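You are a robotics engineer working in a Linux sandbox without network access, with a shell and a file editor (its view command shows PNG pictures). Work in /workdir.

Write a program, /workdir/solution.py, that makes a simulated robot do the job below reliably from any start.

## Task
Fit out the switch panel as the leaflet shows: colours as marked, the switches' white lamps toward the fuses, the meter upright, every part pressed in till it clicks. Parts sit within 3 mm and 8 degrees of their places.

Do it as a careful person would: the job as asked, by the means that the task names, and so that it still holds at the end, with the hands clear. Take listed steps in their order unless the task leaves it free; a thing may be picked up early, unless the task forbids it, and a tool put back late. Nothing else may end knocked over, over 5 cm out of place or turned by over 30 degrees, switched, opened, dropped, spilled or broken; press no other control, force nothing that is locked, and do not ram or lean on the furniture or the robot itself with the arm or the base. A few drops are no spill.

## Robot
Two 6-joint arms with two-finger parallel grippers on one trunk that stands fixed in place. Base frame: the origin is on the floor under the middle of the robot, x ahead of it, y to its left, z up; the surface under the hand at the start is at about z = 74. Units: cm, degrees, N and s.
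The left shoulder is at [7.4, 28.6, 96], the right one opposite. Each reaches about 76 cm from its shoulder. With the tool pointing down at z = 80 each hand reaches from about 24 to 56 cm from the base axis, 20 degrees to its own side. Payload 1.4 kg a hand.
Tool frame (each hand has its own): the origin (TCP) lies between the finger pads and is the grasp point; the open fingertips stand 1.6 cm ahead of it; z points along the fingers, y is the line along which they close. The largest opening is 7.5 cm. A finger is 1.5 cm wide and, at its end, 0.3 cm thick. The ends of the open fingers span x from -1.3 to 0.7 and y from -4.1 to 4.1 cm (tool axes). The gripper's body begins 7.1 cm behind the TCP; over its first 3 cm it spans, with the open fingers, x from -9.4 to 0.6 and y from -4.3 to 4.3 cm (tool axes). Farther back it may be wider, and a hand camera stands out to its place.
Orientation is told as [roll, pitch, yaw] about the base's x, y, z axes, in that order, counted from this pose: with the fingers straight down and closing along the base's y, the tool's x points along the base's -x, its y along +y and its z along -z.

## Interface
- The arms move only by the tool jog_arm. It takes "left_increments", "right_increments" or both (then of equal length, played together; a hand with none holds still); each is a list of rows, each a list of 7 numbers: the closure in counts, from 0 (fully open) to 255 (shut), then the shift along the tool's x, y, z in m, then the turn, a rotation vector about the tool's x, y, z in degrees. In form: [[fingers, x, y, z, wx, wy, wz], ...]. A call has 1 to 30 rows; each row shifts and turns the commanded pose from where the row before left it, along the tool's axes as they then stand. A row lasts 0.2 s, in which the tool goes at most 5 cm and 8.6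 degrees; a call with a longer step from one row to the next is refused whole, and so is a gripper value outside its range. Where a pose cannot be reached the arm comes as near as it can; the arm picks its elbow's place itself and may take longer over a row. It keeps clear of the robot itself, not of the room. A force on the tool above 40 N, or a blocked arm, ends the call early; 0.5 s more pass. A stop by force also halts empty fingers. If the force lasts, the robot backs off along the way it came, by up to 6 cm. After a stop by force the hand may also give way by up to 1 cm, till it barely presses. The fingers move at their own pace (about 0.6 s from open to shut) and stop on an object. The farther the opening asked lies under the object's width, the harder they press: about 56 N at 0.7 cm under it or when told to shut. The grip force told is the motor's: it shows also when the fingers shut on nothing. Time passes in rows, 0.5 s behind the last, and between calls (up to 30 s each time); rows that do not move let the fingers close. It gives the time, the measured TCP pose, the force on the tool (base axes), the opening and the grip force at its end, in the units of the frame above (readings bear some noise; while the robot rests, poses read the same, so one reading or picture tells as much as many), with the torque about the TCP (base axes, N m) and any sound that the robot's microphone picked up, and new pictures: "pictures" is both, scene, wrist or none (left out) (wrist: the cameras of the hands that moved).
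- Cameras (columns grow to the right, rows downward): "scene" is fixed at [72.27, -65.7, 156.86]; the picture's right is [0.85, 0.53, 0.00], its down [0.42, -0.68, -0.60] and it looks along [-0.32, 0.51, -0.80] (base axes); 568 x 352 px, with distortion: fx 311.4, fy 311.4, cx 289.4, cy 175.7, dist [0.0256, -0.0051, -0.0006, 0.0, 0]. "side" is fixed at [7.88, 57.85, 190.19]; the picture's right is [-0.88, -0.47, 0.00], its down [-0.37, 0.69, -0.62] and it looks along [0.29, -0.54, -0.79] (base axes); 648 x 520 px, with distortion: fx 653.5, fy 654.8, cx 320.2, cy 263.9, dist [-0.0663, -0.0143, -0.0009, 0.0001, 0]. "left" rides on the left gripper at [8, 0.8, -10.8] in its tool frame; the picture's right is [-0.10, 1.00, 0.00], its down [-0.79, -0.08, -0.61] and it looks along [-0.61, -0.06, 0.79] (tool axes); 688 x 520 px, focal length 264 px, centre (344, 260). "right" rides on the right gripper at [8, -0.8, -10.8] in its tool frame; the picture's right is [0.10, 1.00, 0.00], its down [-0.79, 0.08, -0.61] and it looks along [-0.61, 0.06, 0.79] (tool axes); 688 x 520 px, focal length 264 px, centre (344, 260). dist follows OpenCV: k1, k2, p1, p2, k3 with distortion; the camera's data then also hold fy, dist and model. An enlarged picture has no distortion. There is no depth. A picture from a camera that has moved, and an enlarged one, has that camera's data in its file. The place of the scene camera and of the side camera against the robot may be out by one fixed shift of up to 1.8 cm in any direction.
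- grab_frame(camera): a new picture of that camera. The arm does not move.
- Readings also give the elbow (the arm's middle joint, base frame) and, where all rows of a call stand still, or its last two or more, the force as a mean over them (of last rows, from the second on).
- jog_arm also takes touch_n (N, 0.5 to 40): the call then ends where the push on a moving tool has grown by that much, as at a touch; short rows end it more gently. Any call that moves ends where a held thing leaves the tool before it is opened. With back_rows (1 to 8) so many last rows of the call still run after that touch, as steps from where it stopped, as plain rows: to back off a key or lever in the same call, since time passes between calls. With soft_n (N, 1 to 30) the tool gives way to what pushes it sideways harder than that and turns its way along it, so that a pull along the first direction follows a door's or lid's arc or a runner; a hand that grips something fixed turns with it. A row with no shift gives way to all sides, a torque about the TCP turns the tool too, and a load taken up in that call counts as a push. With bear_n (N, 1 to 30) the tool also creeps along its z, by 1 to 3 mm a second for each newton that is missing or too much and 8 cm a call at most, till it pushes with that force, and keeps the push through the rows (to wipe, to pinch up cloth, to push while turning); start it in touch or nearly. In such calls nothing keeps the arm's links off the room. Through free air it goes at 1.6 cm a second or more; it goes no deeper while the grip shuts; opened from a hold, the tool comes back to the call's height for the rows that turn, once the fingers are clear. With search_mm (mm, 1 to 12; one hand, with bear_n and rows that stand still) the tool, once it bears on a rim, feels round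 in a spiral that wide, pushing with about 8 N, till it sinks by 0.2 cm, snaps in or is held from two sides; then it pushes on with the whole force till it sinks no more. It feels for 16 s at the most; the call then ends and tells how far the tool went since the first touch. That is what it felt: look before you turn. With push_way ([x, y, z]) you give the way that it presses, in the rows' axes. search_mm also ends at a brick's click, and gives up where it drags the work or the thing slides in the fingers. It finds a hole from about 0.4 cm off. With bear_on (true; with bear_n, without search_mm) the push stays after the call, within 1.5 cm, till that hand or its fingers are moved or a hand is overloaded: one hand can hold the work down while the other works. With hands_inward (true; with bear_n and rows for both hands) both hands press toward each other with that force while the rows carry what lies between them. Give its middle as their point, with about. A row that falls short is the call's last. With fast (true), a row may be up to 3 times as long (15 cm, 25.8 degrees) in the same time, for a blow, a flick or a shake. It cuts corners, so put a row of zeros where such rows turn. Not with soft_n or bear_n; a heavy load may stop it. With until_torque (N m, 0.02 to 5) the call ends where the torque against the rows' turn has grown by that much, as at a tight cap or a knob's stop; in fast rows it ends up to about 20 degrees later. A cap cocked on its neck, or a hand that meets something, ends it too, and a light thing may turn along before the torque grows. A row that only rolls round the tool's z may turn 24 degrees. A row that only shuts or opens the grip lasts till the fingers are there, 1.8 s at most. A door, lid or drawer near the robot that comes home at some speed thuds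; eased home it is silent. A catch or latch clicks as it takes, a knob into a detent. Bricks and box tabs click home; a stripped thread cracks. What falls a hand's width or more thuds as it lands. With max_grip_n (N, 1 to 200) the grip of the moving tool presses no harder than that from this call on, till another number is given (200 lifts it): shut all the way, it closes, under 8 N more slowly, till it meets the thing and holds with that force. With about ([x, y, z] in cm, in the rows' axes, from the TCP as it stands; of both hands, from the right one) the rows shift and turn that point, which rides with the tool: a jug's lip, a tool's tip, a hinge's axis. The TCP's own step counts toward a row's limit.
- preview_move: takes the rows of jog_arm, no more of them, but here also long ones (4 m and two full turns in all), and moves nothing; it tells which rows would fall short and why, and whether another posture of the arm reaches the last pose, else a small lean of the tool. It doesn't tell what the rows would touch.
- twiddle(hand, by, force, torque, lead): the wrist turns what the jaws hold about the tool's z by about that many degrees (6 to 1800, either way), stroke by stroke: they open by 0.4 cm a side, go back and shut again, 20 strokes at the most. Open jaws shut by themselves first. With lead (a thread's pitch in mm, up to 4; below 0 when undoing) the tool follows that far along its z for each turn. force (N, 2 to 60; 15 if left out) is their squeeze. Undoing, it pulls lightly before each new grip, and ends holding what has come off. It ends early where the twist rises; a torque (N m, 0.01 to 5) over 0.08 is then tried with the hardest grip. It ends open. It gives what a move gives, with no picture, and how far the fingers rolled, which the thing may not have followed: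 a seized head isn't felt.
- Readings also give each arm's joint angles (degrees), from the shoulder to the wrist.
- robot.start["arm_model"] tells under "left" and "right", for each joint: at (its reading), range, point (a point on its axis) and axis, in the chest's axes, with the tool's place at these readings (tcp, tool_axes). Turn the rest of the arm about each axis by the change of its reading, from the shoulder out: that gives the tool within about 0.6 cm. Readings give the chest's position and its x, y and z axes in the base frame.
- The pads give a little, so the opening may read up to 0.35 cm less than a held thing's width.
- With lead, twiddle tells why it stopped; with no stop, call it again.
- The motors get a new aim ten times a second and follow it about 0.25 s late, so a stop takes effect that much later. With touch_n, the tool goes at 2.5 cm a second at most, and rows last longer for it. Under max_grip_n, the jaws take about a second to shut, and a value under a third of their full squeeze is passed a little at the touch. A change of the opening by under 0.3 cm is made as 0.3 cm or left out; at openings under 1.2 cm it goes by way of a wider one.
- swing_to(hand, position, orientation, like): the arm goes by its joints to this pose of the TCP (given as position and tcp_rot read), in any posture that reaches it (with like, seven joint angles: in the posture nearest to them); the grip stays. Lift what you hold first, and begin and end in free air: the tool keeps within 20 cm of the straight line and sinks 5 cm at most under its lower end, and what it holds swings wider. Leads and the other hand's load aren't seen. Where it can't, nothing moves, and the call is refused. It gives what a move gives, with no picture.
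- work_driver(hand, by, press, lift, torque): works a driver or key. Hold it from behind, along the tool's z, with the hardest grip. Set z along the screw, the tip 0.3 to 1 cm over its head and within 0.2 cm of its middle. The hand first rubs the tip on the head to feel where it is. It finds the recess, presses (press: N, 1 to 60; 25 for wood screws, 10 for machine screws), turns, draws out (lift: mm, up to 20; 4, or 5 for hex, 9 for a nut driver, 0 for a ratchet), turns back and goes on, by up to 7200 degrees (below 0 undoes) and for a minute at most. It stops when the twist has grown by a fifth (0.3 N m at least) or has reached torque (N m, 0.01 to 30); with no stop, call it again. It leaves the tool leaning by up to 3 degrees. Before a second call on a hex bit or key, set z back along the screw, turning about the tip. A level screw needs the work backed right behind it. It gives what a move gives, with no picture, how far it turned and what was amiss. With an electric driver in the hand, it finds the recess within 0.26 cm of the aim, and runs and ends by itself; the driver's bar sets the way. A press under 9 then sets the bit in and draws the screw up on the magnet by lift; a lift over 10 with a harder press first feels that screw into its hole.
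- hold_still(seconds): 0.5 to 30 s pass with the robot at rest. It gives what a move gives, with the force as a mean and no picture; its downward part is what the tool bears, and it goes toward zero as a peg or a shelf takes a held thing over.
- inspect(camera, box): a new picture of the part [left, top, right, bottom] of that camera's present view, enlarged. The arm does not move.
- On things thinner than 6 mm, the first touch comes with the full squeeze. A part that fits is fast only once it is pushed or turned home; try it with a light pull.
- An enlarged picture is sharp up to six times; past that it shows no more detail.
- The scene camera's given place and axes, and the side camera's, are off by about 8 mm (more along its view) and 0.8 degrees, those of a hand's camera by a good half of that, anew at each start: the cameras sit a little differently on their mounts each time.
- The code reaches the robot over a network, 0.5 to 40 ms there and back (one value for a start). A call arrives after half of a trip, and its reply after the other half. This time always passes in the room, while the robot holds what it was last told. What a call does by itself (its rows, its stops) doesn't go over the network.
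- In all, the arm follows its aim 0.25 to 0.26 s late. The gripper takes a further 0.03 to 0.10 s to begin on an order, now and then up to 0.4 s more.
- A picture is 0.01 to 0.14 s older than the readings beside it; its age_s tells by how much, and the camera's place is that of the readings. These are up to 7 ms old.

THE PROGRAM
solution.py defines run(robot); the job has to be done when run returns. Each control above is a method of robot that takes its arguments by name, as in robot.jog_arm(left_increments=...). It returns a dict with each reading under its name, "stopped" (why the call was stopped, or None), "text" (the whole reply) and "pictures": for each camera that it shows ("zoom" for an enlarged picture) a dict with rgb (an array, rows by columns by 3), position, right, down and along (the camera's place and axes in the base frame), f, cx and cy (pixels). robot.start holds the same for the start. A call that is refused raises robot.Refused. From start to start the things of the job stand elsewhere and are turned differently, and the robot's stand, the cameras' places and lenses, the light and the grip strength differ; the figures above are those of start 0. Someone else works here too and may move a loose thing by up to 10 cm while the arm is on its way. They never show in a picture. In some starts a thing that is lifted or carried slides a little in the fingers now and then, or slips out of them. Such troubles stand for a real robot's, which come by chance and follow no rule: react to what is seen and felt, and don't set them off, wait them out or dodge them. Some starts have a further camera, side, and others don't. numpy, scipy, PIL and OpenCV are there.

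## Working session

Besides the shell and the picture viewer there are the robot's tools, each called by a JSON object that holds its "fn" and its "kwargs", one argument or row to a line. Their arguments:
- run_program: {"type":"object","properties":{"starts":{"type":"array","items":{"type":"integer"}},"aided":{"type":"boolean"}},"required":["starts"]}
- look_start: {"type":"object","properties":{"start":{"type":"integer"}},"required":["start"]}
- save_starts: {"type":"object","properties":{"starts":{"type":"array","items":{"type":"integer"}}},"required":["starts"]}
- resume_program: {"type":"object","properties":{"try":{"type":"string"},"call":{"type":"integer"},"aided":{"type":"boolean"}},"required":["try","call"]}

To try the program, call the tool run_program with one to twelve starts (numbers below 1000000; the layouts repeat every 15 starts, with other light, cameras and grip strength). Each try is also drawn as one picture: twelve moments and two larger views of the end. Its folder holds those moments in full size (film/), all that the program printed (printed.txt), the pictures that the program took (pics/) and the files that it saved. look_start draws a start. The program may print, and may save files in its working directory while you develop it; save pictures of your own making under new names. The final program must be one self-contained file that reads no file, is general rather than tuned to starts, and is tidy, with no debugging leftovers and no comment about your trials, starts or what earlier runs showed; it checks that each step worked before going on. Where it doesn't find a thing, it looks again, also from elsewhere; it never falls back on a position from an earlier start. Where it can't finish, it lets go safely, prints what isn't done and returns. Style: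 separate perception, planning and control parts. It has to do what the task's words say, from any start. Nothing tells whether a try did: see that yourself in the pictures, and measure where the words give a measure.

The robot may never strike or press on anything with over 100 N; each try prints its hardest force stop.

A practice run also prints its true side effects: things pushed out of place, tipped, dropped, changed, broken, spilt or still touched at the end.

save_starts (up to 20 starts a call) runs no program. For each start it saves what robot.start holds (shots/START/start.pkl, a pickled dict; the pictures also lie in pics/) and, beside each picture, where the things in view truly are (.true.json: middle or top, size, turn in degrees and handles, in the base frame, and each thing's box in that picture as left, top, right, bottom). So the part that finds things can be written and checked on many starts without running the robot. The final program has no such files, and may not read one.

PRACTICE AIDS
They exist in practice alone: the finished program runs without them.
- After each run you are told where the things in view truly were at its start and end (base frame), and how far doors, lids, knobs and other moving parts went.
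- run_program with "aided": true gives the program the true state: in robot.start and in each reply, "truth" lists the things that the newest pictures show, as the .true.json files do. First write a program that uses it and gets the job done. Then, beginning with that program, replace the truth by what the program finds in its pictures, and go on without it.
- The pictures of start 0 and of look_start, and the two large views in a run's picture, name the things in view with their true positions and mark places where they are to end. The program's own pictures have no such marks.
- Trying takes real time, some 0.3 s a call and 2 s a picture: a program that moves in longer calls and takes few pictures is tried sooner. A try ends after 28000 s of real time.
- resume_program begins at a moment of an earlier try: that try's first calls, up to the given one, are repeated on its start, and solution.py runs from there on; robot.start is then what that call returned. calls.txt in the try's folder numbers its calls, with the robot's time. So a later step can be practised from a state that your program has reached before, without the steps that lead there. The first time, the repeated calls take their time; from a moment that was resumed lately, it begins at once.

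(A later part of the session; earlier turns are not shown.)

```bash
cd /workdir && cat src/e_vision.py; cat src/c_models.py
```

```text
# =============================================================================================
# Perception: pictures, colours, and the fitting of shapes
# =============================================================================================

# Tints, told by log(red / green) and log(blue / green) against the bench's wood:
# direction and its tolerance in degrees, and the strength from which the tint counts.
TINTS = {"red": (0, 28, 0.5), "orange": (-60, 17, 0.45), "yellow": (-90, 11, 0.5),
         "green": (198, 28, 0.45), "blue": (126, 24, 0.8)}
NEUTRAL = np.array([-0.2, 0.33])
WOOD = np.array([190.0, 152.0, 106.0])


def wood_colour(rgb):
    hsv = cv2.cvtColor(rgb, cv2.COLOR_RGB2HSV)
    wooden = cv2.inRange(hsv, (9, 60, 70), (25, 180, 255)) > 0
    return np.median(rgb[wooden], axis=0) if wooden.mean() > 0.1 else WOOD


def level(colour, logs):
    """A measure that is higher on things of this colour than around them."""
    red, green, blue = np.moveaxis(logs, -1, 0)
    if colour in TINTS:
        way = np.radians(TINTS[colour][0])
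        return (red - green) * np.cos(way) + (blue - green) * np.sin(way)
    if colour in ("black", "hole"):
        return -np.maximum(np.maximum(red, green - 0.2), blue - 0.55)
    if colour == "white":
        return np.minimum(np.minimum(red + 0.55, green + 0.35), blue)
    if colour == "timber":
        return 2 * green
    return 2 * (blue - 0.6 * red)


def likeness(colour, logs):
    """From 0 to 1: how surely a pixel has this colour."""
    red, green, blue = np.moveaxis(logs, -1, 0)
    tint = np.stack([red - green, blue - green], axis=-1)
    if colour in TINTS:
        way, tolerance, strength = TINTS[colour]
        off = np.abs((heading(tint) - way + 180) % 360 - 180)
        return (ramp(level(colour, logs), 0.6 * strength, 1.4 * strength)
                * ramp(off, 1.4 * tolerance, 0.6 * tolerance))
    grey = ramp(np.linalg.norm(tint - NEUTRAL, axis=-1), 0.36, 0.2)
    if colour == "hole":
        return ramp(level(colour, logs), 0.8, 1.3)
    if colour == "black":
        darkness = level(colour, logs)
        return np.maximum(ramp(darkness, 1.0, 1.4), grey * ramp(darkness, 0.3, 0.7))
    if colour == "timber":
        return ramp(np.linalg.norm(tint, axis=-1), 0.25, 0.12) * ramp(green, -0.9, -0.5)
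    return grey * (ramp(green, -0.4, 0.0) if colour == "white" else ramp(green, -0.9, -0.5))


class View:
    """A picture, its camera's pose, and the convex bodies that may hide things in it."""

    def __init__(self, rgb, lens, camera, wood, blinds=()):
        self.rgb, self.lens, self.camera, self.wood = rgb, lens, camera, wood
        self.blinds = list(blinds)
        self.eye = camera[:3, 3]
        self.size = np.array(rgb.shape[1::-1])

    def with_blinds(self, blinds):
        return View(self.rgb, self.lens, self.camera, self.wood, self.blinds + list(blinds))

    def logs(self, rgb):
        return np.log(rgb + 12.0) - np.log(self.wood + 12.0)

    def project(self, points):
        local = apply(inv(self.camera), points)
        return local[..., :2] / np.maximum(local[..., 2:], 1e-3) * self.lens[0, 0] + self.lens[:2, 2]

    def rays(self, pixels):
        flat = (np.asarray(pixels, float) - self.lens[:2, 2]) / self.lens[0, 0]
        return unit(np.concatenate([flat, np.ones_like(flat[..., :1])], -1) @ self.camera[:3, :3].T)

    def on_level(self, pixels, height):
        """Where these pixels' rays meet a level plane."""
        rays = self.rays(pixels)
        return self.eye + rays * ((height - self.eye[2]) / np.minimum(rays[..., 2:], -1e-3))

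    def shows(self, points, border=2.0, grown=0.1):
        pixels = self.project(points)
        seen = np.all((pixels > border) & (pixels < self.size - 1 - border), axis=-1)
        for planes in self.blinds:
            seen &= ray_entry(planes, self.eye, points, grown) > 1
        return seen

    def sample(self, pixels):
        pixels = pixels.astype(np.float32)
        if not hasattr(self, "smooth"):
            self.smooth = cv2.GaussianBlur(self.rgb.astype(np.float32), (0, 0), 0.7)
        return cv2.remap(self.smooth, pixels[..., 0], pixels[..., 1], cv2.INTER_LINEAR,
                         borderMode=cv2.BORDER_REPLICATE)


def outline_points(shape, T, view):
    """The points of the shape's outlines that the view shows, with tangent, outward way, colour."""
    eye = apply(inv(T), view.eye)
    ray = unit(shape.core - eye)
    kept = np.nonzero(np.sum(ray * shape.first, axis=1) * np.sum(ray * shape.second, axis=1) < 0)[0]
    along, owner, colour = shape.along[kept], shape.owner[kept], shape.colour[kept]
    outward = unit(np.cross(along, ray[kept]))
    first, second = shape.first[kept], shape.second[kept]
    outward *= np.sign(np.sum(outward * (first + second), axis=1, keepdims=True))
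    face = np.where(np.sum(outward * (first - second), axis=1, keepdims=True) > 0, first, second)
    points = shape.core[kept] + shape.bevel[kept, None] * face
    seen = view.shows(apply(T, points)) & (np.abs(np.sum(along * ray[kept], axis=1)) < 0.99)
    for number, prism in enumerate(shape.prisms):
        if not prism.flat:
            hidden = ray_entry(prism.planes, eye, points, -0.015) < 1
            merged = np.isfinite(ray_entry(prism.planes, eye, points + 0.05 * outward))
            merged &= (colour == prism.colour) & ~shape.printed[kept]
            seen &= (owner == number) | ~(hidden | merged)
    return points[seen], along[seen], outward[seen], colour[seen]


def find_edges(shape, T, view, reach):
    """Looks across the shape's outlines, up to reach cm to each side, for the picture's edges.

    Gives the outline points, their pixel normals, the pixels found, the pixels per cm there,
    and whether an edge was found.
    """
    points, along, outward, colour = outline_points(shape, T, view)
    if not len(points):
        return points, np.zeros((0, 2)), np.zeros((0, 2)), np.zeros(0), np.zeros(0, bool)
    pixels = view.project(apply(T, points))
    tangent = unit(view.project(apply(T, points + 0.01 * along)) - pixels)
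    normal = (view.project(apply(T, points + 0.01 * outward)) - pixels) / 0.01
    normal -= tangent * np.sum(normal * tangent, axis=1, keepdims=True)
    scale, normal = np.linalg.norm(normal, axis=1), unit(normal)
    step = np.maximum(reach * scale / 14, 0.5)
    places = np.arange(-18, 19)
    lines = pixels[:, None] + (step[:, None] * places)[..., None] * normal[:, None]
    rgb = sum(view.sample(lines + side * tangent[:, None]) for side in (-1.5, 0, 1.5)) / 3
    logs = view.logs(rgb)
    levels = np.zeros(rgb.shape[:2])
    for name in set(colour):
        levels[colour == name] = level(name, logs[colour == name])
    fall = -gaussian_filter1d(levels, 1.6, axis=1, order=1)
    contrast = np.linalg.norm(gaussian_filter1d(rgb, 1.4, axis=1, order=1), axis=2)
    fall[colour == "metal"] = np.abs(fall[colour == "metal"])       # it may mirror light or dark
    merit = np.sqrt(np.clip(fall, 0, None) * contrast) * np.exp(-0.5 * (places / 14) ** 2)
    rough = merit.argmax(axis=1)
    best = np.where(np.abs(places - places[rough, None]) <= 3, contrast, -1).argmax(axis=1)
    best = np.clip(best, 1, len(places) - 2)
    rows = np.arange(len(points))
    before, peak, after = (contrast[rows, best + k] for k in (-1, 0, 1))
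    fine = np.clip(0.5 * (before - after) / np.minimum(before - 2 * peak + after, -1e-6), -1, 1)
    found = (peak >= np.maximum(before, after)) & (peak > 1.2) & (fall[rows, rough] > 0.02)
    found &= np.abs(places[best]) < 16
    return points, normal, pixels + ((places[best] + fine) * step)[:, None] * normal, scale, found


class Fit:
    """A fitted pose, its information matrix, and the share of the outlines that bear it out."""

    def __init__(self, T, information, share, count):
        self.pose, self.information, self.share, self.count = T, information, share, count


def fit_shape(shape, guess, views, spread, reaches=(0.4, 0.25, 0.12, 0.07, 0.05), expected=None,
              axes=np.eye(3)):
    """Moves the shape till its outlines lie on the views' edges.

    spread tells how far the pose may lie from the expected one: degrees about the axes, then cm
    along them at the shape's centre. A seventh unknown takes up the swelling of bright or dark
    things by blur, which would otherwise pass for distance.
    """
    expected = guess if expected is None else expected
    basis = block_diag(axes, axes, 1)
    prior = basis @ np.diag(1 / np.r_[spread, 0.5] ** 2) @ basis.T
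    T, swelling = guess, 0.0
    for reach in reaches:
        edges = [find_edges(shape, T, view, reach) for view in views]
        for _ in range(3):
            centre = apply(T, shape.centre)
            rows, misses, scales = [], [], []
            for view, (points, normal, pixels, scale, found) in zip(views, edges):
                world = apply(T, points[found])
                local = apply(inv(view.camera), world)
                normal, depth = normal[found], local[:, 2:]
                slope = np.c_[normal, -np.sum(normal * local[:, :2], axis=1) / depth[:, 0]]
                slope = slope * view.lens[0, 0] / depth @ view.camera[:3, :3].T
                rows.append(np.c_[np.radians(np.cross(world - centre, slope)), slope,
                                  np.ones(len(world))])
                misses.append(np.sum((pixels[found] - view.project(world)) * normal, axis=1))
                scales.append(scale[found])
            rows, misses, scales = map(np.concatenate, (rows, misses, scales))
            noises = np.hypot(0.6, (0.008 + reach / 8) * scales)
            misses -= swelling
            weight = 1 / (noises ** 2 + misses ** 2) / 4
            information = rows.T @ (weight[:, None] * rows)
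            strayed = np.r_[rotvec(T[:3, :3] @ expected[:3, :3].T),
                            centre - apply(expected, shape.centre), swelling]
            step = np.linalg.solve(information + prior, rows.T @ (weight * misses) - prior @ strayed)
            T, swelling = about(centre, nudge(step[:6])) @ T, swelling + step[6]
    count = sum(len(found) for *_, found in edges)
    coupling = information[:6, 6]
    information = information[:6, :6] - np.outer(coupling, coupling) / (information + prior)[6, 6]
    return Fit(T, information, np.sum(np.abs(misses) < np.hypot(1.2, 0.045 * scales)) / max(count, 1), count)


class Patch(View):
    """The part of a view around a point, as a camera aimed at that point would show it."""

    def __init__(self, view, point, radius, density):
        half = int(radius * density) + 1
        focal = density * np.linalg.norm(point - view.eye)
        axes = align(view.camera[:3, 2], point - view.eye) @ view.camera[:3, :3]
        lens = np.array([[focal, 0, half], [0, focal, half], [0, 0, 1]])
        super().__init__(np.zeros((2 * half + 1,) * 2 + (3,)), lens, pose(axes, view.eye), view.wood)
        grid = np.stack(np.meshgrid(*[np.arange(2 * half + 1)] * 2), axis=-1).reshape(-1, 2)
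        points = self.eye + self.rays(grid) * focal / density
        self.rgb = view.sample(view.project(points).reshape(*self.size, 2))
        self.clear = view.shows(points).reshape(self.size).astype(np.float32)
        self.maps = {}

    def likeness(self, colour):
        if colour not in self.maps:
            self.maps[colour] = likeness(colour, self.logs(self.rgb)).astype(np.float32) * self.clear
        return self.maps[colour]

    def paint(self, shape, T):
        """For each colour the pixels where the shape would show it, and the rim around them all."""
        height = apply(inv(T), self.eye)[2]
        names = sorted(set(shape.colour))
        canvas = np.zeros(self.size, np.uint8)
        for prism in sorted(shape.prisms, key=lambda p: (
                -abs(height - np.clip(height, p.bottom, p.top)), p.flat == (height > p.top))):
            pixels = np.clip(self.project(apply(T, prism.vertices)), -2000, 2000)
            cv2.fillConvexPoly(canvas, cv2.convexHull(np.round(pixels * 8).astype(np.int32)),
                               names.index(prism.colour) + 1, shift=3)
        rim = (cv2.dilate(canvas, np.ones((7, 7))) > 0) & (canvas == 0)
        return {name: canvas == number + 1 for number, name in enumerate(names)}, rim

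    def terms(self, shape, T):
        """Pairs of evidence and mask; their products add up to the support for this pose."""
        masks, rim = self.paint(shape, T)
        terms = [(2 * self.likeness(name) - 0.7 * self.clear - 0.3, mask)
                 for name, mask in masks.items()]
        return terms + [(-self.likeness(shape.prisms[0].colour), rim)]

    def support(self, shape, T):
        """How well the colours bear the pose out, from -1 to 1, and the share of it in sight."""
        terms = self.terms(shape, T)
        body = np.any([mask for _, mask in terms[:-1]], axis=0)
        in_sight = self.clear[body].sum()
        total = sum((evidence * self.clear)[mask].sum() for evidence, mask in terms)
        return total / max(in_sight, 1), in_sight / max(body.sum(), 1)

    def slide(self, shape, T):
        """The level shift of the shape that the colours bear out best, and the support for it."""
        terms = self.terms(shape, T)
        left, top, width, height = cv2.boundingRect(terms[-1][1].astype(np.uint8))
        if not width:
            return -np.inf, T
        window = np.s_[top:top + height, left:left + width]
        total = sum(cv2.matchTemplate(evidence, mask[window].astype(np.float32), cv2.TM_CCORR)
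                    for evidence, mask in terms if mask.any())
        _, best, _, corner = cv2.minMaxLoc(total)
        centre = apply(T, shape.centre)
        moved = self.on_level(self.project(centre) + corner - [left, top], centre[2])
        return best, shift(moved - centre) @ T


def patch_for(shape, view, point, slack, fineness=1.0):
    return Patch(view, point, 1.15 * shape.radius + slack, fineness * max(24 / shape.radius, 6))


def rough_poses(shape, rests, view, near, slack, count=4):
    """The likeliest few unlike poses of a shape that rests on a level top close to a point."""
    patch = patch_for(shape, view, near + EZ * (apply(rests[0], shape.centre)[2]), slack)
    step = 12 if shape.radius < 5 else 4
    tried = []
    for rest, yaw in itertools.product(rests, range(0, 360, step)):
        tried.append(patch.slide(shape, shift(near) @ turn(EZ, yaw) @ rest))
    chosen = []
    for _, T in sorted(tried, key=lambda item: -item[0]):
        if len(chosen) < count and all(np.linalg.norm(rotvec(T[:3, :3].T @ other[:3, :3])) > 2.5 * step
                                       for other in chosen):
            chosen.append(T)
    return chosen
# =============================================================================================
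# Models of the things
# =============================================================================================


class Prism:
    """A convex outline drawn up from one height to another. Without thickness it is a print."""

    def __init__(self, colour, outline, bottom, top, bevel=0.0):
        self.colour, self.bottom, self.top, self.bevel = colour, bottom, top, bevel
        self.outline = np.asarray(outline, float)
        self.flat = bottom == top
        ring = np.c_[self.outline, np.zeros(len(outline))]
        self.vertices = np.r_[ring + bottom * EZ, ring + top * EZ]
        self.sides = unit(np.cross(np.roll(ring, -1, axis=0) - ring, EZ))
        self.planes = np.r_[np.c_[self.sides, -np.sum(self.sides * ring, axis=1)],
                            [[0, 0, -1, bottom], [0, 0, 1, -top]]]

    def edges(self):
        """The ends of each edge's core line, and the normals of the faces that meet there."""
        count = len(self.sides)
        before = np.roll(self.sides, 1, axis=0)
        inward = (self.sides + before) / (1 + np.sum(self.sides * before, axis=1, keepdims=True))
        low = self.vertices[:count] - self.bevel * (inward - EZ)
        high = self.vertices[count:] - self.bevel * (inward + EZ)
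        for i in range(count):
            j = (i + 1) % count
            if self.flat:
                yield high[i], high[j], self.sides[i] + 1e3 * EZ, self.sides[i] - 1e3 * EZ
            else:
                yield high[i], high[j], self.sides[i], EZ
                yield low[i], low[j], self.sides[i], -EZ
                yield low[i], high[i], self.sides[i], before[i]


def block(colour, width, depth, bottom, top, at=(0, 0), bevel=0.0):
    outline = np.array([[-1, -1], [1, -1], [1, 1], [-1, 1]]) * [width / 2, depth / 2]
    return Prism(colour, outline + at, bottom, top, bevel)


def disc(colour, diameter, bottom, top, at=(0, 0), bevel=0.0):
    angles = np.radians(np.arange(0, 360, 9))
    outline = diameter / 2 * np.c_[np.cos(angles), np.sin(angles)]
    return Prism(colour, outline + at, bottom, top, bevel)


def frame(colour, width, depth, wall, bottom, top):
    return ([block(colour, width, wall, bottom, top, (0, s * (depth - wall) / 2)) for s in (-1, 1)]
            + [block(colour, wall, depth, bottom, top, (s * (width - wall) / 2, 0)) for s in (-1, 1)])


class Shape:
    """A stack of prisms, with points spread along its edges for fitting it to pictures."""

    def __init__(self, prisms, spacing=0.16):
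        self.prisms = prisms
        self.solids = [prism for prism in prisms if not prism.flat]
        self.vertices = np.concatenate([prism.vertices for prism in self.solids])
        self.low, self.high = self.vertices.min(axis=0), self.vertices.max(axis=0)
        self.centre = (self.low + self.high) / 2
        self.radius = np.linalg.norm(self.vertices - self.centre, axis=1).max()
        rows = []
        for number, prism in enumerate(prisms):
            for start, end, first, second in prism.edges():
                length = np.linalg.norm(end - start)
                count = int(np.clip(length / spacing, 1, 24))
                for part in (np.arange(count) + 1) / (count + 1):
                    rows.append([*start + part * (end - start), *unit(end - start), *first, *second,
                                 prism.bevel, number])
        rows = np.array(rows)
        self.core, self.along, self.first, self.second = np.split(rows[:, :12], 4, axis=1)
        self.bevel, self.owner = rows[:, 12], rows[:, 13].astype(int)
        self.colour = np.array([prism.colour for prism in prisms])[self.owner]
        self.printed = np.array([prism.flat for prism in prisms])[self.owner]


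def ray_entry(planes, eye, points, grown=0.0):
    """Share of the way from the eye to each point at which a convex body is met; inf if never."""
    start = planes[:, :3] @ eye + planes[:, 3] - grown
    slope = (points - eye) @ planes[:, :3].T
    slope[np.abs(slope) < 1e-9] = 1e-9
    share = -start / slope
    near = np.where(slope < 0, share, 0).max(axis=1, initial=0)
    far = np.where(slope > 0, share, np.inf).min(axis=1)
    return np.where(near < far, near, np.inf)


def moved_planes(T, planes):
    normals = planes[:, :3] @ T[:3, :3].T
    return np.c_[normals, planes[:, 3] - normals @ T[:3, 3]]


def hull_planes(points):
    return np.unique(np.round(ConvexHull(points).equations, 5), axis=0)


def rest_pose(shape, down):
    """The shape on a level top, centred over the origin, on its stable face nearest to down."""
    planes = hull_planes(shape.vertices)
    face = planes[np.argmax(planes[:, :3] @ unit(down))]
    T = pose(align(face[:3], -EZ), [0, 0, -face[3]])
    return shift(-apply(T, shape.centre) * [1, 1, 0]) @ T
```

```bash
cd /workdir && for s in 0 2 4 5 7 12; do echo "=== $s"; awk '/STEP advance|STEP push_home/{p=($0~/fuse/ && $0!~/cover/)} p' runs/024_start$s/log.txt | grep -E "carry|-> enter|press |RESULT|Setback|plugg|TEXT" | cut -c1-210 | head -70; done > /tmp/fz.txt; wc /tmp/fz.txt; sed -n 1,140p /tmp/fz.txt
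```

```text
  395  5530 32379 /tmp/fz.txt
=== 0
[338s c127 r315 p69] carry orange fuse turn right w1.88 lean25>27 at[ 58.92 -14.72] to[34.23  7.44] tip[ 0.   -0.08  1.31]
[381s c148 r342 p71] carry orange fuse turn left w1.88 lean2>0 at[34.35  7.51] to[37.41 28.17] tip[0.   0.16 1.13]
[430s c169 r374 p72] carry orange fuse fit left w1.88 lean31>60 at[37.66 28.15] to[51.56  0.75] tip[ 0.   -0.08  1.49]
   -> enter [-1.  1.] depth0.57 rel[-4.04  0.08 -0.2   0.02 -0.32 -0.64] lean59
   f37 plugg orange fuse su0.38 sh1.00 in0.8 [-0.5  -1.68  0.5   0.02  0.09  0.44] 
   TEXT ['stopped in row 3 (left hand): the arm was blocked (hand on something outside); the commanded pose is now the measured one']
   press left lean20 str26 top80.12 travel0.44 clicks0 3:80.29 6:80.24 10:80.19 13:79.92 16:79.86 19:79.79 23:79.64
Setback: stopped in row 3 (left hand): the arm was blocked (hand on something outside); the commanded pose is now the measured one
   f40 plugg orange fuse su0.48 sh0.86 in0.3 [ 1.25  0.31  0.57  0.11 -0.06 -0.2 ] 
   TEXT ['stopped in row 3 (left hand): the arm was blocked (hand on something outside); the commanded pose is now the measured one']
   press left lean20 str26 top79.45 travel0.00 clicks0 3:80.26 6:80.20 10:80.13 13:80.02 16:78.72 19:78.68 23:78.47
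Setback: stopped in row 3 (left hand): the arm was blocked (hand on something outside); the commanded pose is now the measured one
   f43 plugg orange fuse su-0.92 sh0.11 in0.8 [ 0.21  1.07  0.01  0.07 -0.03  0.32] UNSURE
   f45 plugg orange fuse su-0.93 sh0.26 in1.0 [-0.06  0.04  0.04  0.07 -0.03  0.44] UNSURE
   f47 plugg orange fuse su-0.56 sh0.00 in0.6 [-0.  0.  0.  0.  0.  0.] UNSURE
   f49 plugg orange fuse su-0.35 sh0.07 in0.9 [ 0.33  0.03  0.02 -0.   -0.02  0.36] UNSURE
[730s c295 r598 p106] carry orange fuse fit left w0.51 lean54>51 at[51.04  1.34] to[51.46  0.91] tip[-0.18  0.    1.66]
Setback: the orange fuse is not where it was
Setback: the orange fuse is not where it was
Setback: the orange fuse is not to be seen
Setback: the orange fuse is not to be seen
Setback: the orange fuse is not to be seen
Setback: the orange fuse is not to be seen
Setback: the orange fuse is not to be seen
Setback: the orange fuse is not to be seen
Setback: the orange fuse is not to be seen
Setback: the orange fuse is not to be seen
   -> RESULT orange fuse done=False clicked=False presses=2 proud=9.00 panel[47.67 -9.67] -88.8
[2253s c816 r1771 p381] carry red fuse turn right w1.88 lean8>9 at[ 33.28 -45.24] to[ 36.03 -28.35] tip[0.   0.08 1.31]
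[2304s c839 r1805 p382] carry red fuse turn right w1.88 lean1>0 at[ 36.17 -28.44] to[ 36.03 -28.35] tip[0.   0.16 1.13]
[2335s c855 r1825 p383] carry red fuse turn right w1.88 lean1>0 at[ 36.29 -28.35] to[ 36.03 -28.35] tip[0.   0.16 1.13]
[2366s c871 r1844 p384] carry red fuse turn right w1.88 lean1>0 at[ 36.19 -28.51] to[ 36.03 -28.35] tip[0.   0.16 1.13]
[2399s c888 r1865 p385] carry red fuse turn right w1.88 lean1>0 at[ 36.19 -28.4 ] to[ 36.03 -28.35] tip[0.   0.16 1.13]
[2441s c909 r1891 p386] carry red fuse turn right w1.88 lean36>36 at[ 36.08 -28.45] to[ 36.03 -28.35] tip[ 0.   -0.16  1.31]
Setback: the red fuse is not where it was
[2458s c918 r1902 p387] carry red fuse turn right w1.88 lean2>0 at[ 36.13 -28.46] to[ 36.03 -28.35] tip[0.   0.16 1.13]
[2490s c934 r1921 p388] carry red fuse turn right w1.88 lean1>0 at[ 36.34 -28.47] to[ 36.03 -28.35] tip[0.   0.16 1.13]
[2526s c953 r1950 p389] carry red fuse turn right w1.88 lean0>0 at[ 36.26 -28.58] to[ 36.03 -28.35] tip[0.   0.16 1.13]
[2557s c969 r1970 p390] carry red fuse turn right w1.88 lean1>0 at[ 36.26 -28.57] to[ 36.03 -28.35] tip[0.   0.16 1.13]
[2590s c986 r1992 p391] carry red fuse turn right w1.88 lean0>0 at[ 36.54 -28.48] to[ 36.03 -28.35] tip[0.   0.16 1.13]
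[2624s c1003 r2014 p392] carry red fuse turn right w1.88 lean1>0 at[ 36.25 -28.51] to[ 36.03 -28.35] tip[0.   0.16 1.13]
[2657s c1020 r2037 p393] carry red fuse turn right w1.88 lean1>0 at[ 36.37 -28.48] to[ 36.03 -28.35] tip[0.   0.16 1.13]
[2690s c1037 r2059 p394] carry red fuse turn right w1.88 lean1>0 at[ 36.45 -28.52] to[ 36.03 -28.35] tip[0.   0.16 1.13]
   -> RESULT red fuse done=False clicked=False presses=0 proud=9.00 panel[47.67 -9.67] -88.8
[2728s c1055 r2081 p395] carry blue fuse turn right w1.88 lean1>3 at[ 46.67 -32.33] to[34.77  7.44] tip[0.   0.16 1.31]
[2777s c1079 r2111 p397] carry blue fuse fit right w1.88 lean20>72 at[34.72  7.32] to[51.62 -7.09] tip[0.   0.   1.66]
   -> enter [1. 1.] depth0.51 rel[-3.97  0.28  0.25 -0.11 -0.24 -0.6 ] lean70
   f259 plugg blue fuse su0.47 sh1.00 in0.7 [ 0.41  1.76 -0.46 -0.05 -0.06  0.37] 
   TEXT ['stopped in row 3 (right hand): the arm was blocked (hand on something outside); the commanded pose is now the measured one']
   press right lean15 str27 top80.02 travel0.37 clicks0 3:80.12 6:80.12 10:80.04 13:79.97 17:79.98 20:79.92 24:79.79
Setback: stopped in row 3 (right hand): the arm was blocked (hand on something outside); the commanded pose is now the measured one
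   f262 plugg blue fuse su0.81 sh0.72 in0.5 [ 1.28 -0.5   0.45  0.   -0.11 -0.02] 
   TEXT ['stopped in row 3 (right hand): the arm was blocked (hand on something outside); the commanded pose is now the measured one']
   press right lean15 str27 top79.65 travel0.00 clicks0 3:80.02 6:80.00 10:79.98 13:79.94 17:79.90 20:79.91 24:79.75
Setback: stopped in row 3 (right hand): the arm was blocked (hand on something outside); the commanded pose is now the measured one
   f265 plugg blue fuse su0.77 sh0.77 in0.5 [ 1.24 -0.51  0.28  0.01 -0.1  -0.03] 
   -> RESULT blue fuse done=True clicked=False presses=2 proud=-0.03 panel[47.34 -9.58] -88.8
[2922s c1147 r2206 p400] carry yellow fuse turn right w1.88 lean2>3 at[ 29.11 -27.63] to[ 27.88 -28.02] tip[0.   0.16 1.31]
[2963s c1168 r2237 p402] carry yellow fuse fit right w1.88 lean33>57 at[ 28.08 -27.87] to[ 51.37 -10.99] tip[ 0.   -0.08  1.49]
   -> enter [-1.  1.] depth0.77 rel[-0.15 -0.62  0.23  0.01 -0.04 -0.84] lean55
   f279 plugg yellow fuse su0.51 sh0.93 in0.7 [-0.48  1.52 -0.07  0.   -0.01  0.22] 
   TEXT ['heard: snap']
   press right lean11 str28 top79.89 travel0.22 clicks1 3:79.98 7:79.92 10:79.90 14:79.87
   f282 plugg yellow fuse su0.70 sh1.00 in0.5 [ 1.01  1.91 -0.74  0.02 -0.07 -0.01] 
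   -> RESULT yellow fuse done=True clicked=True presses=1 proud=-0.01 panel[47.44 -9.66] -88.6
=== 2
Setback: the blue fuse is not where it was
Setback: the blue fuse is not where it was
[581s c204 r491 p112] carry orange fuse turn right w1.88 lean11>12 at[ 48.3  -61.13] to[ 33.48 -24.84] tip[0.   0.08 1.49]
[623s c224 r523 p114] carry orange fuse fit right w1.88 lean33>57 at[ 33.62 -24.97] to[52.22 -5.07] tip[ 0.   -0.08  1.49]
   -> enter [1. 1.] depth0.66 rel[-0.5   0.21  0.18  0.17 -0.14 -0.73] lean57
   f50 plugg orange fuse su0.47 sh1.00 in0.7 [-0.36 -4.35  0.33 -0.    0.02  0.21] 
   TEXT ['heard: snap']
   press right lean18 str26 top79.87 travel0.21 clicks1 3:80.04 6:80.03 10:79.97 13:79.99 16:79.89
   f53 plugg orange fuse su0.23 sh1.00 in0.5 [ 1.52 -3.21 -0.32  0.03 -0.07 -0.01] 
   -> RESULT orange fuse done=True clicked=True presses=1 proud=-0.01 panel[ 48.12 -15.61] -90.5
[729s c269 r610 p119] carry red fuse fit right w1.88 lean31>60 at[ 27.58 -30.36] to[52.18 -9.14] tip[ 0.   -0.08  1.49]
   -> enter [1. 1.] depth0.52 rel[-0.65  0.37 -0.06 -0.04 -0.22 -0.6 ] lean62
   f63 plugg red fuse su0.65 sh0.97 in0.8 [-0.66  0.93 -0.07 -0.   -0.03  0.39] 
   TEXT ['stopped in row 3 (right hand): the arm was blocked (hand on something outside); the commanded pose is now the measured one']
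   press right lean15 str27 top80.05 travel0.39 clicks0 3:80.22 6:80.17 10:80.10 13:80.09 17:80.02 20:79.99 24:79.85
Setback: stopped in row 3 (right hand): the arm was blocked (hand on something outside); the commanded pose is now the measured one
   f66 plugg red fuse su-0.12 sh0.54 in0.1 [ 0.31 -0.13  0.08  0.01 -0.02 -0.36] UNSURE
   f68 plugg red fuse su-0.07 sh0.39 in1.0 [ 0.17 -0.88 -0.25 -0.   -0.09  0.37] UNSURE
   f70 plugg red fuse su-0.18 sh0.29 in0.8 [ 1.4  -0.75 -0.05 -0.06 -0.13  0.31] UNSURE
   f72 plugg red fuse su0.49 sh0.34 in0.1 [ 2.22 -0.04  0.81  0.08 -0.11 -0.51] UNSURE
Setback: the red fuse is not to be seen
Setback: the red fuse is not to be seen
Setback: the red fuse is not to be seen
Setback: the red fuse is not to be seen
Setback: the red fuse is not to be seen
Setback: the red fuse is not to be seen
Setback: the red fuse is not to be seen
Setback: the red fuse is not to be seen
Setback: the red fuse is not to be seen
Setback: the red fuse is not to be seen
Setback: the red fuse is not to be seen
Setback: the red fuse is not to be seen
   -> RESULT red fuse done=False clicked=False presses=1 proud=9.00 panel[ 48.14 -15.64] -90.5
[2926s c1099 r2593 p632] carry blue fuse turn right w1.88 lean18>18 at[ 56.35 -22.08] to[ 33.48 -27.84] tip[0.   0.   1.31]
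[2980s c1124 r2630 p634] carry blue fuse fit right w1.88 lean31>60 at[ 33.82 -27.69] to[ 52.16 -13.18] tip[ 0.   -0.08  1.49]
   -> enter [1. 1.] depth0.50 rel[-0.34  0.77  0.11 -0.08 -0.15 -0.58] lean61
   f366 plugg blue fuse su0.51 sh1.00 in0.8 [ 0.22  0.93 -0.02  0.01 -0.01  0.39] 
   TEXT ['stopped in row 3 (right hand): the arm was blocked (hand on something outside); the commanded pose is now the measured one']
   press right lean11 str28 top80.05 travel0.39 clicks0 3:80.15 7:80.11 10:80.06 14:80.06 17:80.00 21:79.92 25:79.80
Setback: stopped in row 3 (right hand): the arm was blocked (hand on something outside); the commanded pose is now the measured one
   f369 plugg blue fuse su0.65 sh0.81 in0.6 [ 1.4  -1.26 -0.66 -0.02 -0.01  0.09] 
   TEXT ['heard: snap']
   press right lean11 str28 top79.74 travel0.09 clicks1 3:80.01 7:80.01 10:79.99 14:79.95 17:79.92
   f372 plugg blue fuse su0.48 sh0.86 in0.3 [ 0.18 -0.02 -0.42 -0.02  0.   -0.14] 
   -> RESULT blue fuse done=True clicked=True presses=2 proud=-0.14 panel[ 47.96 -15.56] -90.5
[3119s c1187 r2757 p638] carry yellow fuse fit right w1.88 lean31>60 at[ 32.73 -42.81] to[ 51.94 -17.1 ] tip[ 0.   -0.08  1.49]
Setback: the yellow fuse is not where it was
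[3146s c1200 r2788 p644] carry yellow fuse fit right w1.88 lean34>57 at[ 27.82 -46.89] to[ 51.94 -17.1 ] tip[ 0.   -0.08  1.49]
   -> enter [1. 1.] depth0.42 rel[-0.46  0.4  -0.3  -0.13 -0.07 -0.49] lean52
   f386 plugg yellow fuse su0.54 sh0.98 in0.8 [-3.43  1.    0.19  0.   -0.04  0.48] 
   TEXT ['heard: snap']
   press right lean8 str29 top80.11 travel0.48 clicks1 3:80.19 7:80.16 10:80.13 14:79.92
   f389 plugg yellow fuse su0.70 sh1.00 in0.5 [ 1.33  3.38 -0.11 -0.02 -0.08  0.02] 
   -> RESULT yellow fuse done=True clicked=True presses=1 proud=0.02 panel[ 47.94 -15.53] -90.5
=== 4
[486s c171 r436 p106] carry orange fuse fit right w1.88 lean21>72 at[ 54.64 -34.7 ] to[58.42 15.51] tip[0.   0.   1.66]
Setback: a pose is out of reach
[506s c180 r449 p107] carry orange fuse turn right w1.88 lean1>3 at[ 54.56 -34.81] to[33.44  0.23] tip[0.   0.16 1.31]
[560s c206 r485 p108] carry orange fuse fit left w1.88 lean30>60 at[33.45  0.26] to[58.42 15.51] tip[ 0.   -0.08  1.49]
   -> enter [-1.  1.] depth0.46 rel[-0.82 -0.29  0.06 -0.03 -0.29 -0.55] lean61
   f45 plugg orange fuse su0.32 sh1.00 in0.7 [-0.16 -1.59 -0.56  0.02  0.06  0.44] 
   TEXT ['stopped in row 3 (left hand): the arm was blocked (hand on something outside); the commanded pose is now the measured one']
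   press left lean23 str25 top80.10 travel0.44 clicks0 3:80.40 6:80.43 9:80.29 13:80.20 16:80.27 19:80.25 22:80.12
Setback: stopped in row 3 (left hand): the arm was blocked (hand on something outside); the commanded pose is now the measured one
   f48 plugg orange fuse su-0.01 sh0.72 in0.3 [ 0.67 -0.97  0.01  0.02 -0.05 -0.22] UNSURE
   f50 plugg orange fuse su-0.37 sh0.27 in0.9 [ 0.62  0.31 -0.22 -0.02 -0.06  0.21] UNSURE
   f52 plugg orange fuse su-0.21 sh0.11 in0.7 [ 0.95  0.5  -0.19  0.11 -0.23  0.18] UNSURE
   f54 plugg orange fuse su-0.65 sh0.20 in0.8 [ 0.33 -2.45  1.06  0.   -0.07  0.25] UNSURE
Setback: the orange fuse is not to be seen
Setback: the orange fuse is not to be seen
Setback: the orange fuse is not to be seen
Setback: the orange fuse is not to be seen
Setback: the orange fuse is not to be seen
```

```bash
cd /workdir && sed -n 140,400p /tmp/fz.txt | grep -v "is not to be seen" | grep -v "UNSURE" | cut -c1-160
```

```text
   -> RESULT orange fuse done=False clicked=False presses=1 proud=9.00 panel[54.79  5.06] -88.9
[2466s c912 r2005 p432] carry red fuse turn right w1.88 lean1>3 at[ 53.05 -24.53] to[34.77  1.56] tip[0.   0.16 1.31]
[2518s c935 r2038 p433] carry red fuse turn left w1.88 lean2>3 at[34.88  1.49] to[35.08 25.38] tip[0.   0.16 1.31]
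   TEXT ['heard: thud, thud, thud']
   TEXT ["left hand out of reach, approached as far as the arm can: row 2 (row 2: the arm would meet the robot's body; short by 0.8 cm and 1.0 degrees)"]
Setback: a pose is out of reach
   TEXT ["left hand out of reach, approached as far as the arm can: row 2 (row 2: the arm would meet the robot's body; short by 0.9 cm and 1.0 degrees)"]
Setback: a pose is out of reach
   TEXT ["left hand out of reach, approached as far as the arm can: row 2 (row 2: the arm would meet the robot's body; short by 0.8 cm and 1.0 degrees)"]
Setback: a pose is out of reach
   TEXT ["left hand out of reach, approached as far as the arm can: row 2 (row 2: the arm would meet the robot's body; short by 1.1 cm and 1.0 degrees)"]
Setback: a pose is out of reach
   -> RESULT red fuse done=False clicked=False presses=0 proud=9.00 panel[54.79  5.06] -88.9
[4716s c1708 r3615 p620] carry blue fuse fit right w1.88 lean18>72 at[ 53.98 -36.29] to[58.74  7.64] tip[0.   0.   1.66]
   -> enter [1. 1.] depth0.52 rel[-3.44  0.22  0.09  0.05 -0.23 -0.62] lean67
   f381 plugg blue fuse su0.25 sh1.00 in0.7 [-0.04  0.4  -0.07  0.01 -0.01  0.38] 
   TEXT ['stopped in row 3 (left hand): the arm was blocked (hand on something outside); the commanded pose is now the measured one']
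   press left lean29 str24 top80.03 travel0.38 clicks0 3:80.42 6:80.45 9:80.44 12:80.34 15:80.34 18:80.38 21:80.21
Setback: stopped in row 3 (left hand): the arm was blocked (hand on something outside); the commanded pose is now the measured one
   f384 plugg blue fuse su0.38 sh0.71 in0.5 [ 0.02 -0.05 -0.03  0.06 -0.04  0.03] 
   TEXT ['stopped in row 6 (left hand): the arm was blocked (hand on something outside); the commanded pose is now the measured one']
   press left lean29 str24 top79.68 travel0.03 clicks0 3:79.74 6:79.69 9:79.55 12:79.06 15:79.08 18:79.10
Setback: stopped in row 6 (left hand): the arm was blocked (hand on something outside); the commanded pose is now the measured one
[4908s c1793 r3783 p634] carry blue fuse fit left w0.51 lean7>63 at[49.56 11.96] to[58.43  7.59] tip[0.35 0.   1.66]
Setback: the blue fuse is not where it was
[4931s c1804 r3803 p640] carry blue fuse fit left w0.51 lean8>63 at[49.65 10.89] to[58.43  7.59] tip[0.35 0.   1.66]
Setback: the blue fuse is not where it was
[4955s c1815 r3823 p646] carry blue fuse fit left w0.51 lean8>63 at[49.83 12.07] to[58.43  7.59] tip[0.35 0.   1.66]
Setback: the blue fuse is not where it was
[4979s c1826 r3844 p652] carry blue fuse fit left w0.51 lean7>63 at[49.76 10.85] to[58.43  7.59] tip[0.35 0.   1.66]
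=== 5
[333s c117 r322 p80] carry red switch turn left w3.58 lean28>27 at[59.96 12.42] to[29.1  20.92] tip[0.   0.   1.16]
[407s c145 r374 p87] carry green switch turn left w3.36 lean32>48 at[62.06 25.6 ] to[36.1  41.18] tip[-0.64  0.    3.21]
Setback: there is no way to take the red fuse
[531s c188 r458 p99] carry orange fuse turn right w1.88 lean24>24 at[ 21.42 -27.74] to[ 33.9  -28.13] tip[0.   0.   0.77]
[580s c209 r496 p101] carry orange fuse fit right w1.88 lean18>72 at[ 34.01 -27.99] to[51.49 20.22] tip[0.   0.   1.66]
   -> enter [1. 1.] depth0.60 rel[-3.11  0.74  0.39 -0.   -0.03 -0.7 ] lean70
   f49 plugg orange fuse su0.29 sh1.00 in0.8 [ 2.62  0.52 -0.5  -0.02  0.    0.31] 
   TEXT ['heard: snap']
   press left lean7 str30 top79.94 travel0.31 clicks1 3:80.02 7:79.98 11:79.94 15:79.84 19:79.80
   f52 plugg orange fuse su0.65 sh1.00 in0.5 [ 1.8   0.44 -0.06 -0.02 -0.08  0.  ] 
   -> RESULT orange fuse done=True clicked=True presses=1 proud=0.00 panel[47.5   9.76] -90.2
Setback: there is no way to take the red fuse
Setback: there is no way to take the red fuse
Setback: there is no way to take the red fuse
Setback: there is no way to take the red fuse
Setback: there is no way to take the red fuse
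Setback: there is no way to take the red fuse
Setback: there is no way to take the red fuse
Setback: there is no way to take the red fuse
Setback: there is no way to take the red fuse
Setback: there is no way to take the red fuse
Setback: there is no way to take the red fuse
Setback: there is no way to take the red fuse
Setback: there is no way to take the red fuse
Setback: there is no way to take the red fuse
Setback: there is no way to take the red fuse
Setback: there is no way to take the red fuse
   -> RESULT red fuse done=False clicked=False presses=0 proud=9.00 panel[47.5   9.76] -90.2
[838s c302 r709 p143] carry blue fuse turn left w1.88 lean1>0 at[33.88 12.02] to[27.1  36.23] tip[0.   0.16 1.13]
[883s c322 r738 p145] carry blue fuse turn left w1.88 lean0>0 at[27.3  36.44] to[27.1  36.23] tip[0.   0.16 1.13]
[916s c339 r760 p146] carry blue fuse turn left w1.88 lean0>0 at[27.22 36.47] to[27.1  36.23] tip[0.   0.16 1.13]
[950s c356 r783 p147] carry blue fuse fit left w1.88 lean19>72 at[27.2  36.35] to[51.51 12.25] tip[0.   0.   1.66]
   -> enter [-1.  1.] depth0.56 rel[-3.32 -0.01 -0.1  -0.03 -0.09 -0.65] lean67
   f91 plugg blue fuse su0.37 sh1.00 in0.7 [-0.87 -0.96  0.3  -0.01  0.05  0.37] 
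   TEXT ['heard: snap']
   press left lean8 str29 top80.01 travel0.37 clicks1 3:80.08 7:80.07 10:80.02 14:79.87 18:79.82 21:79.72
   f94 plugg blue fuse su0.65 sh0.77 in0.3 [ 1.32 -1.06  0.62  0.03 -0.08 -0.06] 
   -> RESULT blue fuse done=True clicked=True presses=1 proud=-0.06 panel[47.38  9.88] -89.4
[1101s c416 r895 p154] carry yellow fuse turn right w1.88 lean28>27 at[ 63.57 -19.44] to[ 34.19 -28.09] tip[ 0.   -0.08  0.95]
[1217s c465 r969 p163] carry yellow fuse fit right w1.88 lean34>57 at[ 34.12 -27.66] to[51.4   8.42] tip[ 0.   -0.08  1.49]
   -> enter [-1.  1.] depth0.60 rel[ 0.35 -0.28 -0.01 -0.01  0.08 -0.68] lean55
   f118 plugg yellow fuse su0.39 sh1.00 in0.7 [-0.67  1.13 -0.14  0.01  0.03  0.38] 
   TEXT ['stopped in row 3 (left hand): the arm was blocked (hand on something outside); the commanded pose is now the measured one']
   press left lean15 str28 top80.04 travel0.38 clicks0 3:80.12 7:80.15 10:80.07 14:79.88 17:79.83 21:79.81 24:79.62
Setback: stopped in row 3 (left hand): the arm was blocked (hand on something outside); the commanded pose is now the measured one
   -> RESULT yellow fuse done=False clicked=False presses=1 proud=9.00 panel[47.34  9.82] -89.4
=== 7
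[294s c114 r294 p63] carry blue switch turn right w3.36 lean35>48 at[65.69 -4.58] to[ 39.51 -30.01] tip[-0.43  0.    2.92]
[442s c165 r405 p84] carry red fuse fetch right w1.90 lean21>21 at[57.96 -9.39] to[33.17  0.93] tip[-0.31  0.1   0.98]
   TEXT ['stopped in row 3 (right hand): the held thing left the tool; the commanded pose is now the measured one']
Setback: stopped in row 3 (right hand): the held thing left the tool; the commanded pose is now the measured one
   TEXT ['stopped in row 9 (right hand): the held thing left the tool; the commanded pose is now the measured one']
Setback: stopped in row 9 (right hand): the held thing left the tool; the commanded pose is now the measured one
Setback: the red fuse is not in the hand
Setback: there is no way to take the blue fuse
[506s c193 r451 p91] carry blue fuse fetch right w1.88 lean1>1 at[ 58.31 -13.95] to[32.22  0.53] tip[ 0.03 -0.03  1.51]
Setback: the fingers do not get round the blue fuse
[559s c213 r491 p99] carry orange fuse fit right w1.88 lean23>69 at[ 34.42 -16.1 ] to[52.42  5.23] tip[0.   0.   1.66]
   -> enter [1. 1.] depth0.70 rel[-0.52 -0.1   0.14 -0.03  0.11 -0.78] lean61
   f47 plugg orange fuse su0.54 sh0.92 in0.6 [-0.13 -5.2  -0.15  0.04  0.03  0.15] 
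   TEXT ['heard: snap']
   press left lean18 str26 top79.81 travel0.15 clicks1 3:80.04 6:80.01 10:80.00
   -> RESULT orange fuse done=True clicked=True presses=1 proud=0.15 panel[48.42 -5.23] -90.4
   TEXT ['stopped in row 8 (left hand): the force on the tool passed its limit at 40 N (the readings are from after the stop); the commanded pose is now the mea
Setback: stopped in row 8 (left hand): the force on the tool passed its limit at 40 N (the readings are from after the stop); the commanded pose is now the meas
Setback: the red fuse is not where it was
Setback: the red fuse is not where it was
Setback: the red fuse is not where it was
   -> RESULT red fuse done=False clicked=False presses=0 proud=9.00 panel[48.42 -5.23] -90.4
[2304s c813 r1827 p321] carry blue fuse turn right w1.88 lean33>36 at[ 58.25 -14.08] to[ 30.22 -27.92] tip[ 0.   -0.16  1.31]
[2359s c839 r1863 p322] carry blue fuse fit right w1.88 lean20>72 at[ 30.42 -27.73] to[52.43 -2.75] tip[0.   0.   1.66]
Setback: the fingers do not get round the blue fuse
[2391s c854 r1889 p324] carry blue fuse turn right w1.88 lean7>9 at[ 30.29 -27.74] to[34.77  0.56] tip[0.   0.08 1.49]
[2439s c875 r1924 p325] carry blue fuse turn left w1.88 lean7>9 at[34.68  1.19] to[36.49 26.06] tip[0.   0.08 1.49]
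Setback: the fingers do not get round the blue fuse
[2529s c909 r1994 p329] carry blue fuse turn left w1.88 lean20>21 at[ 25.58 -13.34] to[36.49 27.96] tip[0.   0.   1.49]
   TEXT ["left hand out of reach, approached as far as the arm can: row 2 (row 2: the arm would meet the robot's body; short by 0.7 cm and 1.0 degrees)"]
Setback: a pose is out of reach
[2571s c927 r2029 p330] carry blue fuse turn left w1.88 lean25>27 at[ 25.62 -13.52] to[36.49 26.06] tip[ 0.   -0.08  1.84]
Setback: the fingers do not get round the blue fuse
[2612s c944 r2067 p332] carry blue fuse turn left w1.88 lean47>48 at[ 25.57 -13.5 ] to[36.2  27.92] tip[ 0.   -0.24  1.66]
Setback: the blue fuse is not where it was
[2634s c954 r2084 p334] carry blue fuse turn right w1.88 lean19>21 at[ 25.57 -13.55] to[ 30.51 -27.96] tip[0.   0.   1.66]
Setback: the fingers do not get round the blue fuse
[2675s c970 r2115 p335] carry blue fuse turn left w1.88 lean24>27 at[ 25.56 -13.45] to[36.49 27.96] tip[ 0.   -0.08  1.31]
Setback: the blue fuse is not where it was
[2693s c979 r2131 p338] carry blue fuse turn left w1.88 lean25>27 at[ 25.54 -13.58] to[36.49 26.06] tip[ 0.   -0.08  1.84]
Setback: the fingers do not get round the blue fuse
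[2737s c996 r2165 p340] carry blue fuse turn left w1.88 lean25>27 at[ 25.68 -13.52] to[36.49 27.96] tip[ 0.   -0.08  1.31]
Setback: the blue fuse is not where it was
[2752s c1004 r2177 p341] carry blue fuse turn left w1.88 lean25>27 at[ 25.56 -13.55] to[36.49 27.96] tip[ 0.   -0.08  1.31]
Setback: the blue fuse is not where it was
[2769s c1013 r2188 p343] carry blue fuse turn right w1.88 lean19>21 at[ 25.67 -13.53] to[ 30.51 -27.96] tip[0.   0.   1.66]
   TEXT ['stopped in row 17 (right hand): the force on the tool passed its limit at 40 N (the readings are from after the stop); the commanded pose is now the m
Setback: stopped in row 17 (right hand): the force on the tool passed its limit at 40 N (the readings are from after the stop); the commanded pose is now the me
[2840s c1041 r2230 p351] carry blue fuse turn left w1.88 lean47>48 at[ 25.75 -13.58] to[36.2  27.92] tip[ 0.   -0.24  1.66]
Setback: the blue fuse is not where it was
   -> RESULT blue fuse done=False clicked=False presses=0 proud=9.00 panel[48.42 -5.23] -90.4
[2871s c1054 r2263 p356] carry yellow fuse turn right w1.88 lean1>0 at[ 36.56 -21.72] to[ 34.8  -21.92] tip[0.   0.16 1.31]
Setback: the fingers do not get round the yellow fuse
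[2907s c1069 r2299 p358] carry yellow fuse turn right w1.88 lean18>18 at[ 36.4  -21.58] to[ 34.8  -21.92] tip[0.   0.   1.13]
Setback: the fingers do not get round the yellow fuse
[2934s c1083 r2327 p358] carry yellow fuse turn right w1.88 lean36>36 at[ 36.4  -21.59] to[ 35.07 -21.78] tip[ 0.   -0.16  0.59]
=== 12
Setback: the red fuse is not where it was
Setback: there is no way to take the orange fuse
Setback: there is no way to take the orange fuse
Setback: there is no way to take the orange fuse
Setback: there is no way to take the orange fuse
Setback: there is no way to take the orange fuse
Setback: there is no way to take the orange fuse
Setback: there is no way to take the orange fuse
Setback: there is no way to take the orange fuse
Setback: there is no way to take the orange fuse
[574s c216 r530 p122] carry orange fuse fetch right w1.88 lean6>6 at[ 63.24 -30.76] to[ 32.38 -32.26] tip[0.04 0.   1.11]
Setback: the orange fuse is not where it was
[591s c224 r544 p124] carry orange fuse turn right w1.88 lean28>27 at[ 64.33 -30.99] to[ 33.5  -31.33] tip[ 0.   -0.08  0.95]
Setback: the orange fuse is not where it was
[607s c232 r556 p126] carry orange fuse turn right w1.88 lean49>48 at[ 63.27 -30.69] to[ 33.5  -31.33] tip[ 0.   -0.24  0.77]
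   TEXT ["right hand out of reach, approached as far as the arm can: row 6 (row 6: the arm would meet the robot's body; short by 0.5 cm and 1.0 degrees)"]
Setback: a pose is out of reach
   TEXT ["right hand out of reach, approached as far as the arm can: row 2 (row 2: the arm would meet the robot's body; short by 0.6 cm and 1.0 degrees)"]
Setback: a pose is out of reach
   TEXT ["right hand out of reach, approached as far as the arm can: row 2 (row 2: the arm would meet the robot's body; short by 0.9 cm and 1.0 degrees)"]
Setback: a pose is out of reach
   TEXT ["right hand out of reach, approached as far as the arm can: row 2 (row 2: the arm would meet the robot's body; short by 1.1 cm and 1.0 degrees)"]
Setback: a pose is out of reach
   -> RESULT orange fuse done=False clicked=False presses=0 proud=9.00 panel[48.09 -0.79] -90.7
[802s c316 r692 p138] carry red fuse turn right w1.88 lean29>30 at[ 23.41 -26.18] to[ 33.5  -27.33] tip[ 0.   -0.08  1.84]
[890s c353 r752 p143] carry red fuse turn right w1.88 lean27>27 at[ 23.59 -27.72] to[ 33.5  -27.33] tip[ 0.   -0.08  1.84]
Setback: there is no way to take the red fuse
Setback: there is no way to take the red fuse
Setback: there is no way to take the red fuse
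Setback: there is no way to take the red fuse
Setback: there is no way to take the red fuse
Setback: there is no way to take the red fuse
Setback: there is no way to take the red fuse
Setback: there is no way to take the red fuse
   -> RESULT red fuse done=False clicked=False presses=0 proud=9.00 panel[48.09 -0.79] -90.7
Setback: the blue fuse is not where it was
[1188s c471 r1008 p206] carry blue fuse turn left w1.88 lean37>36 at[ 22.85 -30.22] to[35.35 27.2 ] tip[ 0.   -0.16  0.59]
Setback: the blue fuse is not where it was
Setback: the blue fuse is not where it was
Setback: the blue fuse is not where it was
[1263s c503 r1054 p213] carry blue fuse turn left w1.88 lean37>36 at[ 22.85 -30.26] to[35.35 27.2 ] tip[ 0.   -0.16  0.59]
[1321s c527 r1092 p214] carry blue fuse turn left w1.88 lean0>0 at[35.36 27.22] to[35.06 27.15] tip[0.   0.16 1.31]
[1353s c543 r1113 p215] carry blue fuse turn left w1.88 lean8>9 at[35.14 27.21] to[35.06 27.15] tip[0.   0.08 1.49]
[1384s c559 r1135 p216] carry blue fuse turn left w1.88 lean7>9 at[35.39 27.06] to[35.06 27.15] tip[0.   0.08 1.49]
[1417s c576 r1159 p217] carry blue fuse turn left w1.88 lean1>3 at[35.3  27.04] to[35.06 27.15] tip[0.   0.16 1.31]
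[1450s c593 r1187 p218] carry blue fuse turn left w1.88 lean7>9 at[35.16 27.07] to[35.06 27.15] tip[0.   0.08 1.49]
[1487s c611 r1212 p219] carry blue fuse turn left w1.88 lean1>3 at[35.25 26.88] to[35.06 27.15] tip[0.   0.16 1.31]
[1523s c630 r1236 p220] carry blue fuse turn left w1.88 lean1>3 at[34.98 26.99] to[35.06 27.15] tip[0.   0.16 1.31]
[1556s c647 r1259 p221] carry blue fuse turn left w1.88 lean8>9 at[35.15 27.27] to[35.06 27.15] tip[0.   0.08 1.49]
[1590s c664 r1281 p222] carry blue fuse turn left w1.88 lean1>3 at[35.09 27.11] to[35.06 27.15] tip[0.   0.16 1.31]
[1623s c681 r1303 p223] carry blue fuse turn left w1.88 lean7>9 at[35.04 27.27] to[35.06 27.15] tip[0.   0.08 1.49]
   -> RESULT blue fuse done=False clicked=False presses=0 proud=9.00 panel[48.09 -0.79] -90.7
[2063s c844 r1625 p278] carry yellow fuse turn right w1.88 lean0>0 at[ 49.2  -37.34] to[ 34.94 -29.15] tip[0.   0.16 1.13]
[2115s c869 r1662 p279] carry yellow fuse turn right w1.88 lean0>0 at[ 35.27 -29.27] to[ 34.94 -29.15] tip[0.   0.16 1.13]
[2146s c885 r1684 p280] carry yellow fuse fit right w1.88 lean18>72 at[ 34.97 -29.3 ] to[52.07 -2.33] tip[0.   0.   1.66]
   -> enter [-1.  1.] depth0.62 rel[-3.49 -0.87  0.19  0.12 -0.17 -0.7 ] lean69
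   f224 plugg yellow fuse su0.20 sh0.98 in0.7 [ 0.77  0.53 -0.51 -0.02 -0.05  0.41] 
   TEXT ['stopped in row 3 (right hand): the arm was blocked (hand on something outside); the commanded pose is now the measured one']
   press right lean20 str26 top80.01 travel0.41 clicks0 3:80.21 6:80.07 10:79.98 13:79.89 16:79.80 20:79.74 23:79.54
Setback: stopped in row 3 (right hand): the arm was blocked (hand on something outside); the commanded pose is now the measured one
```

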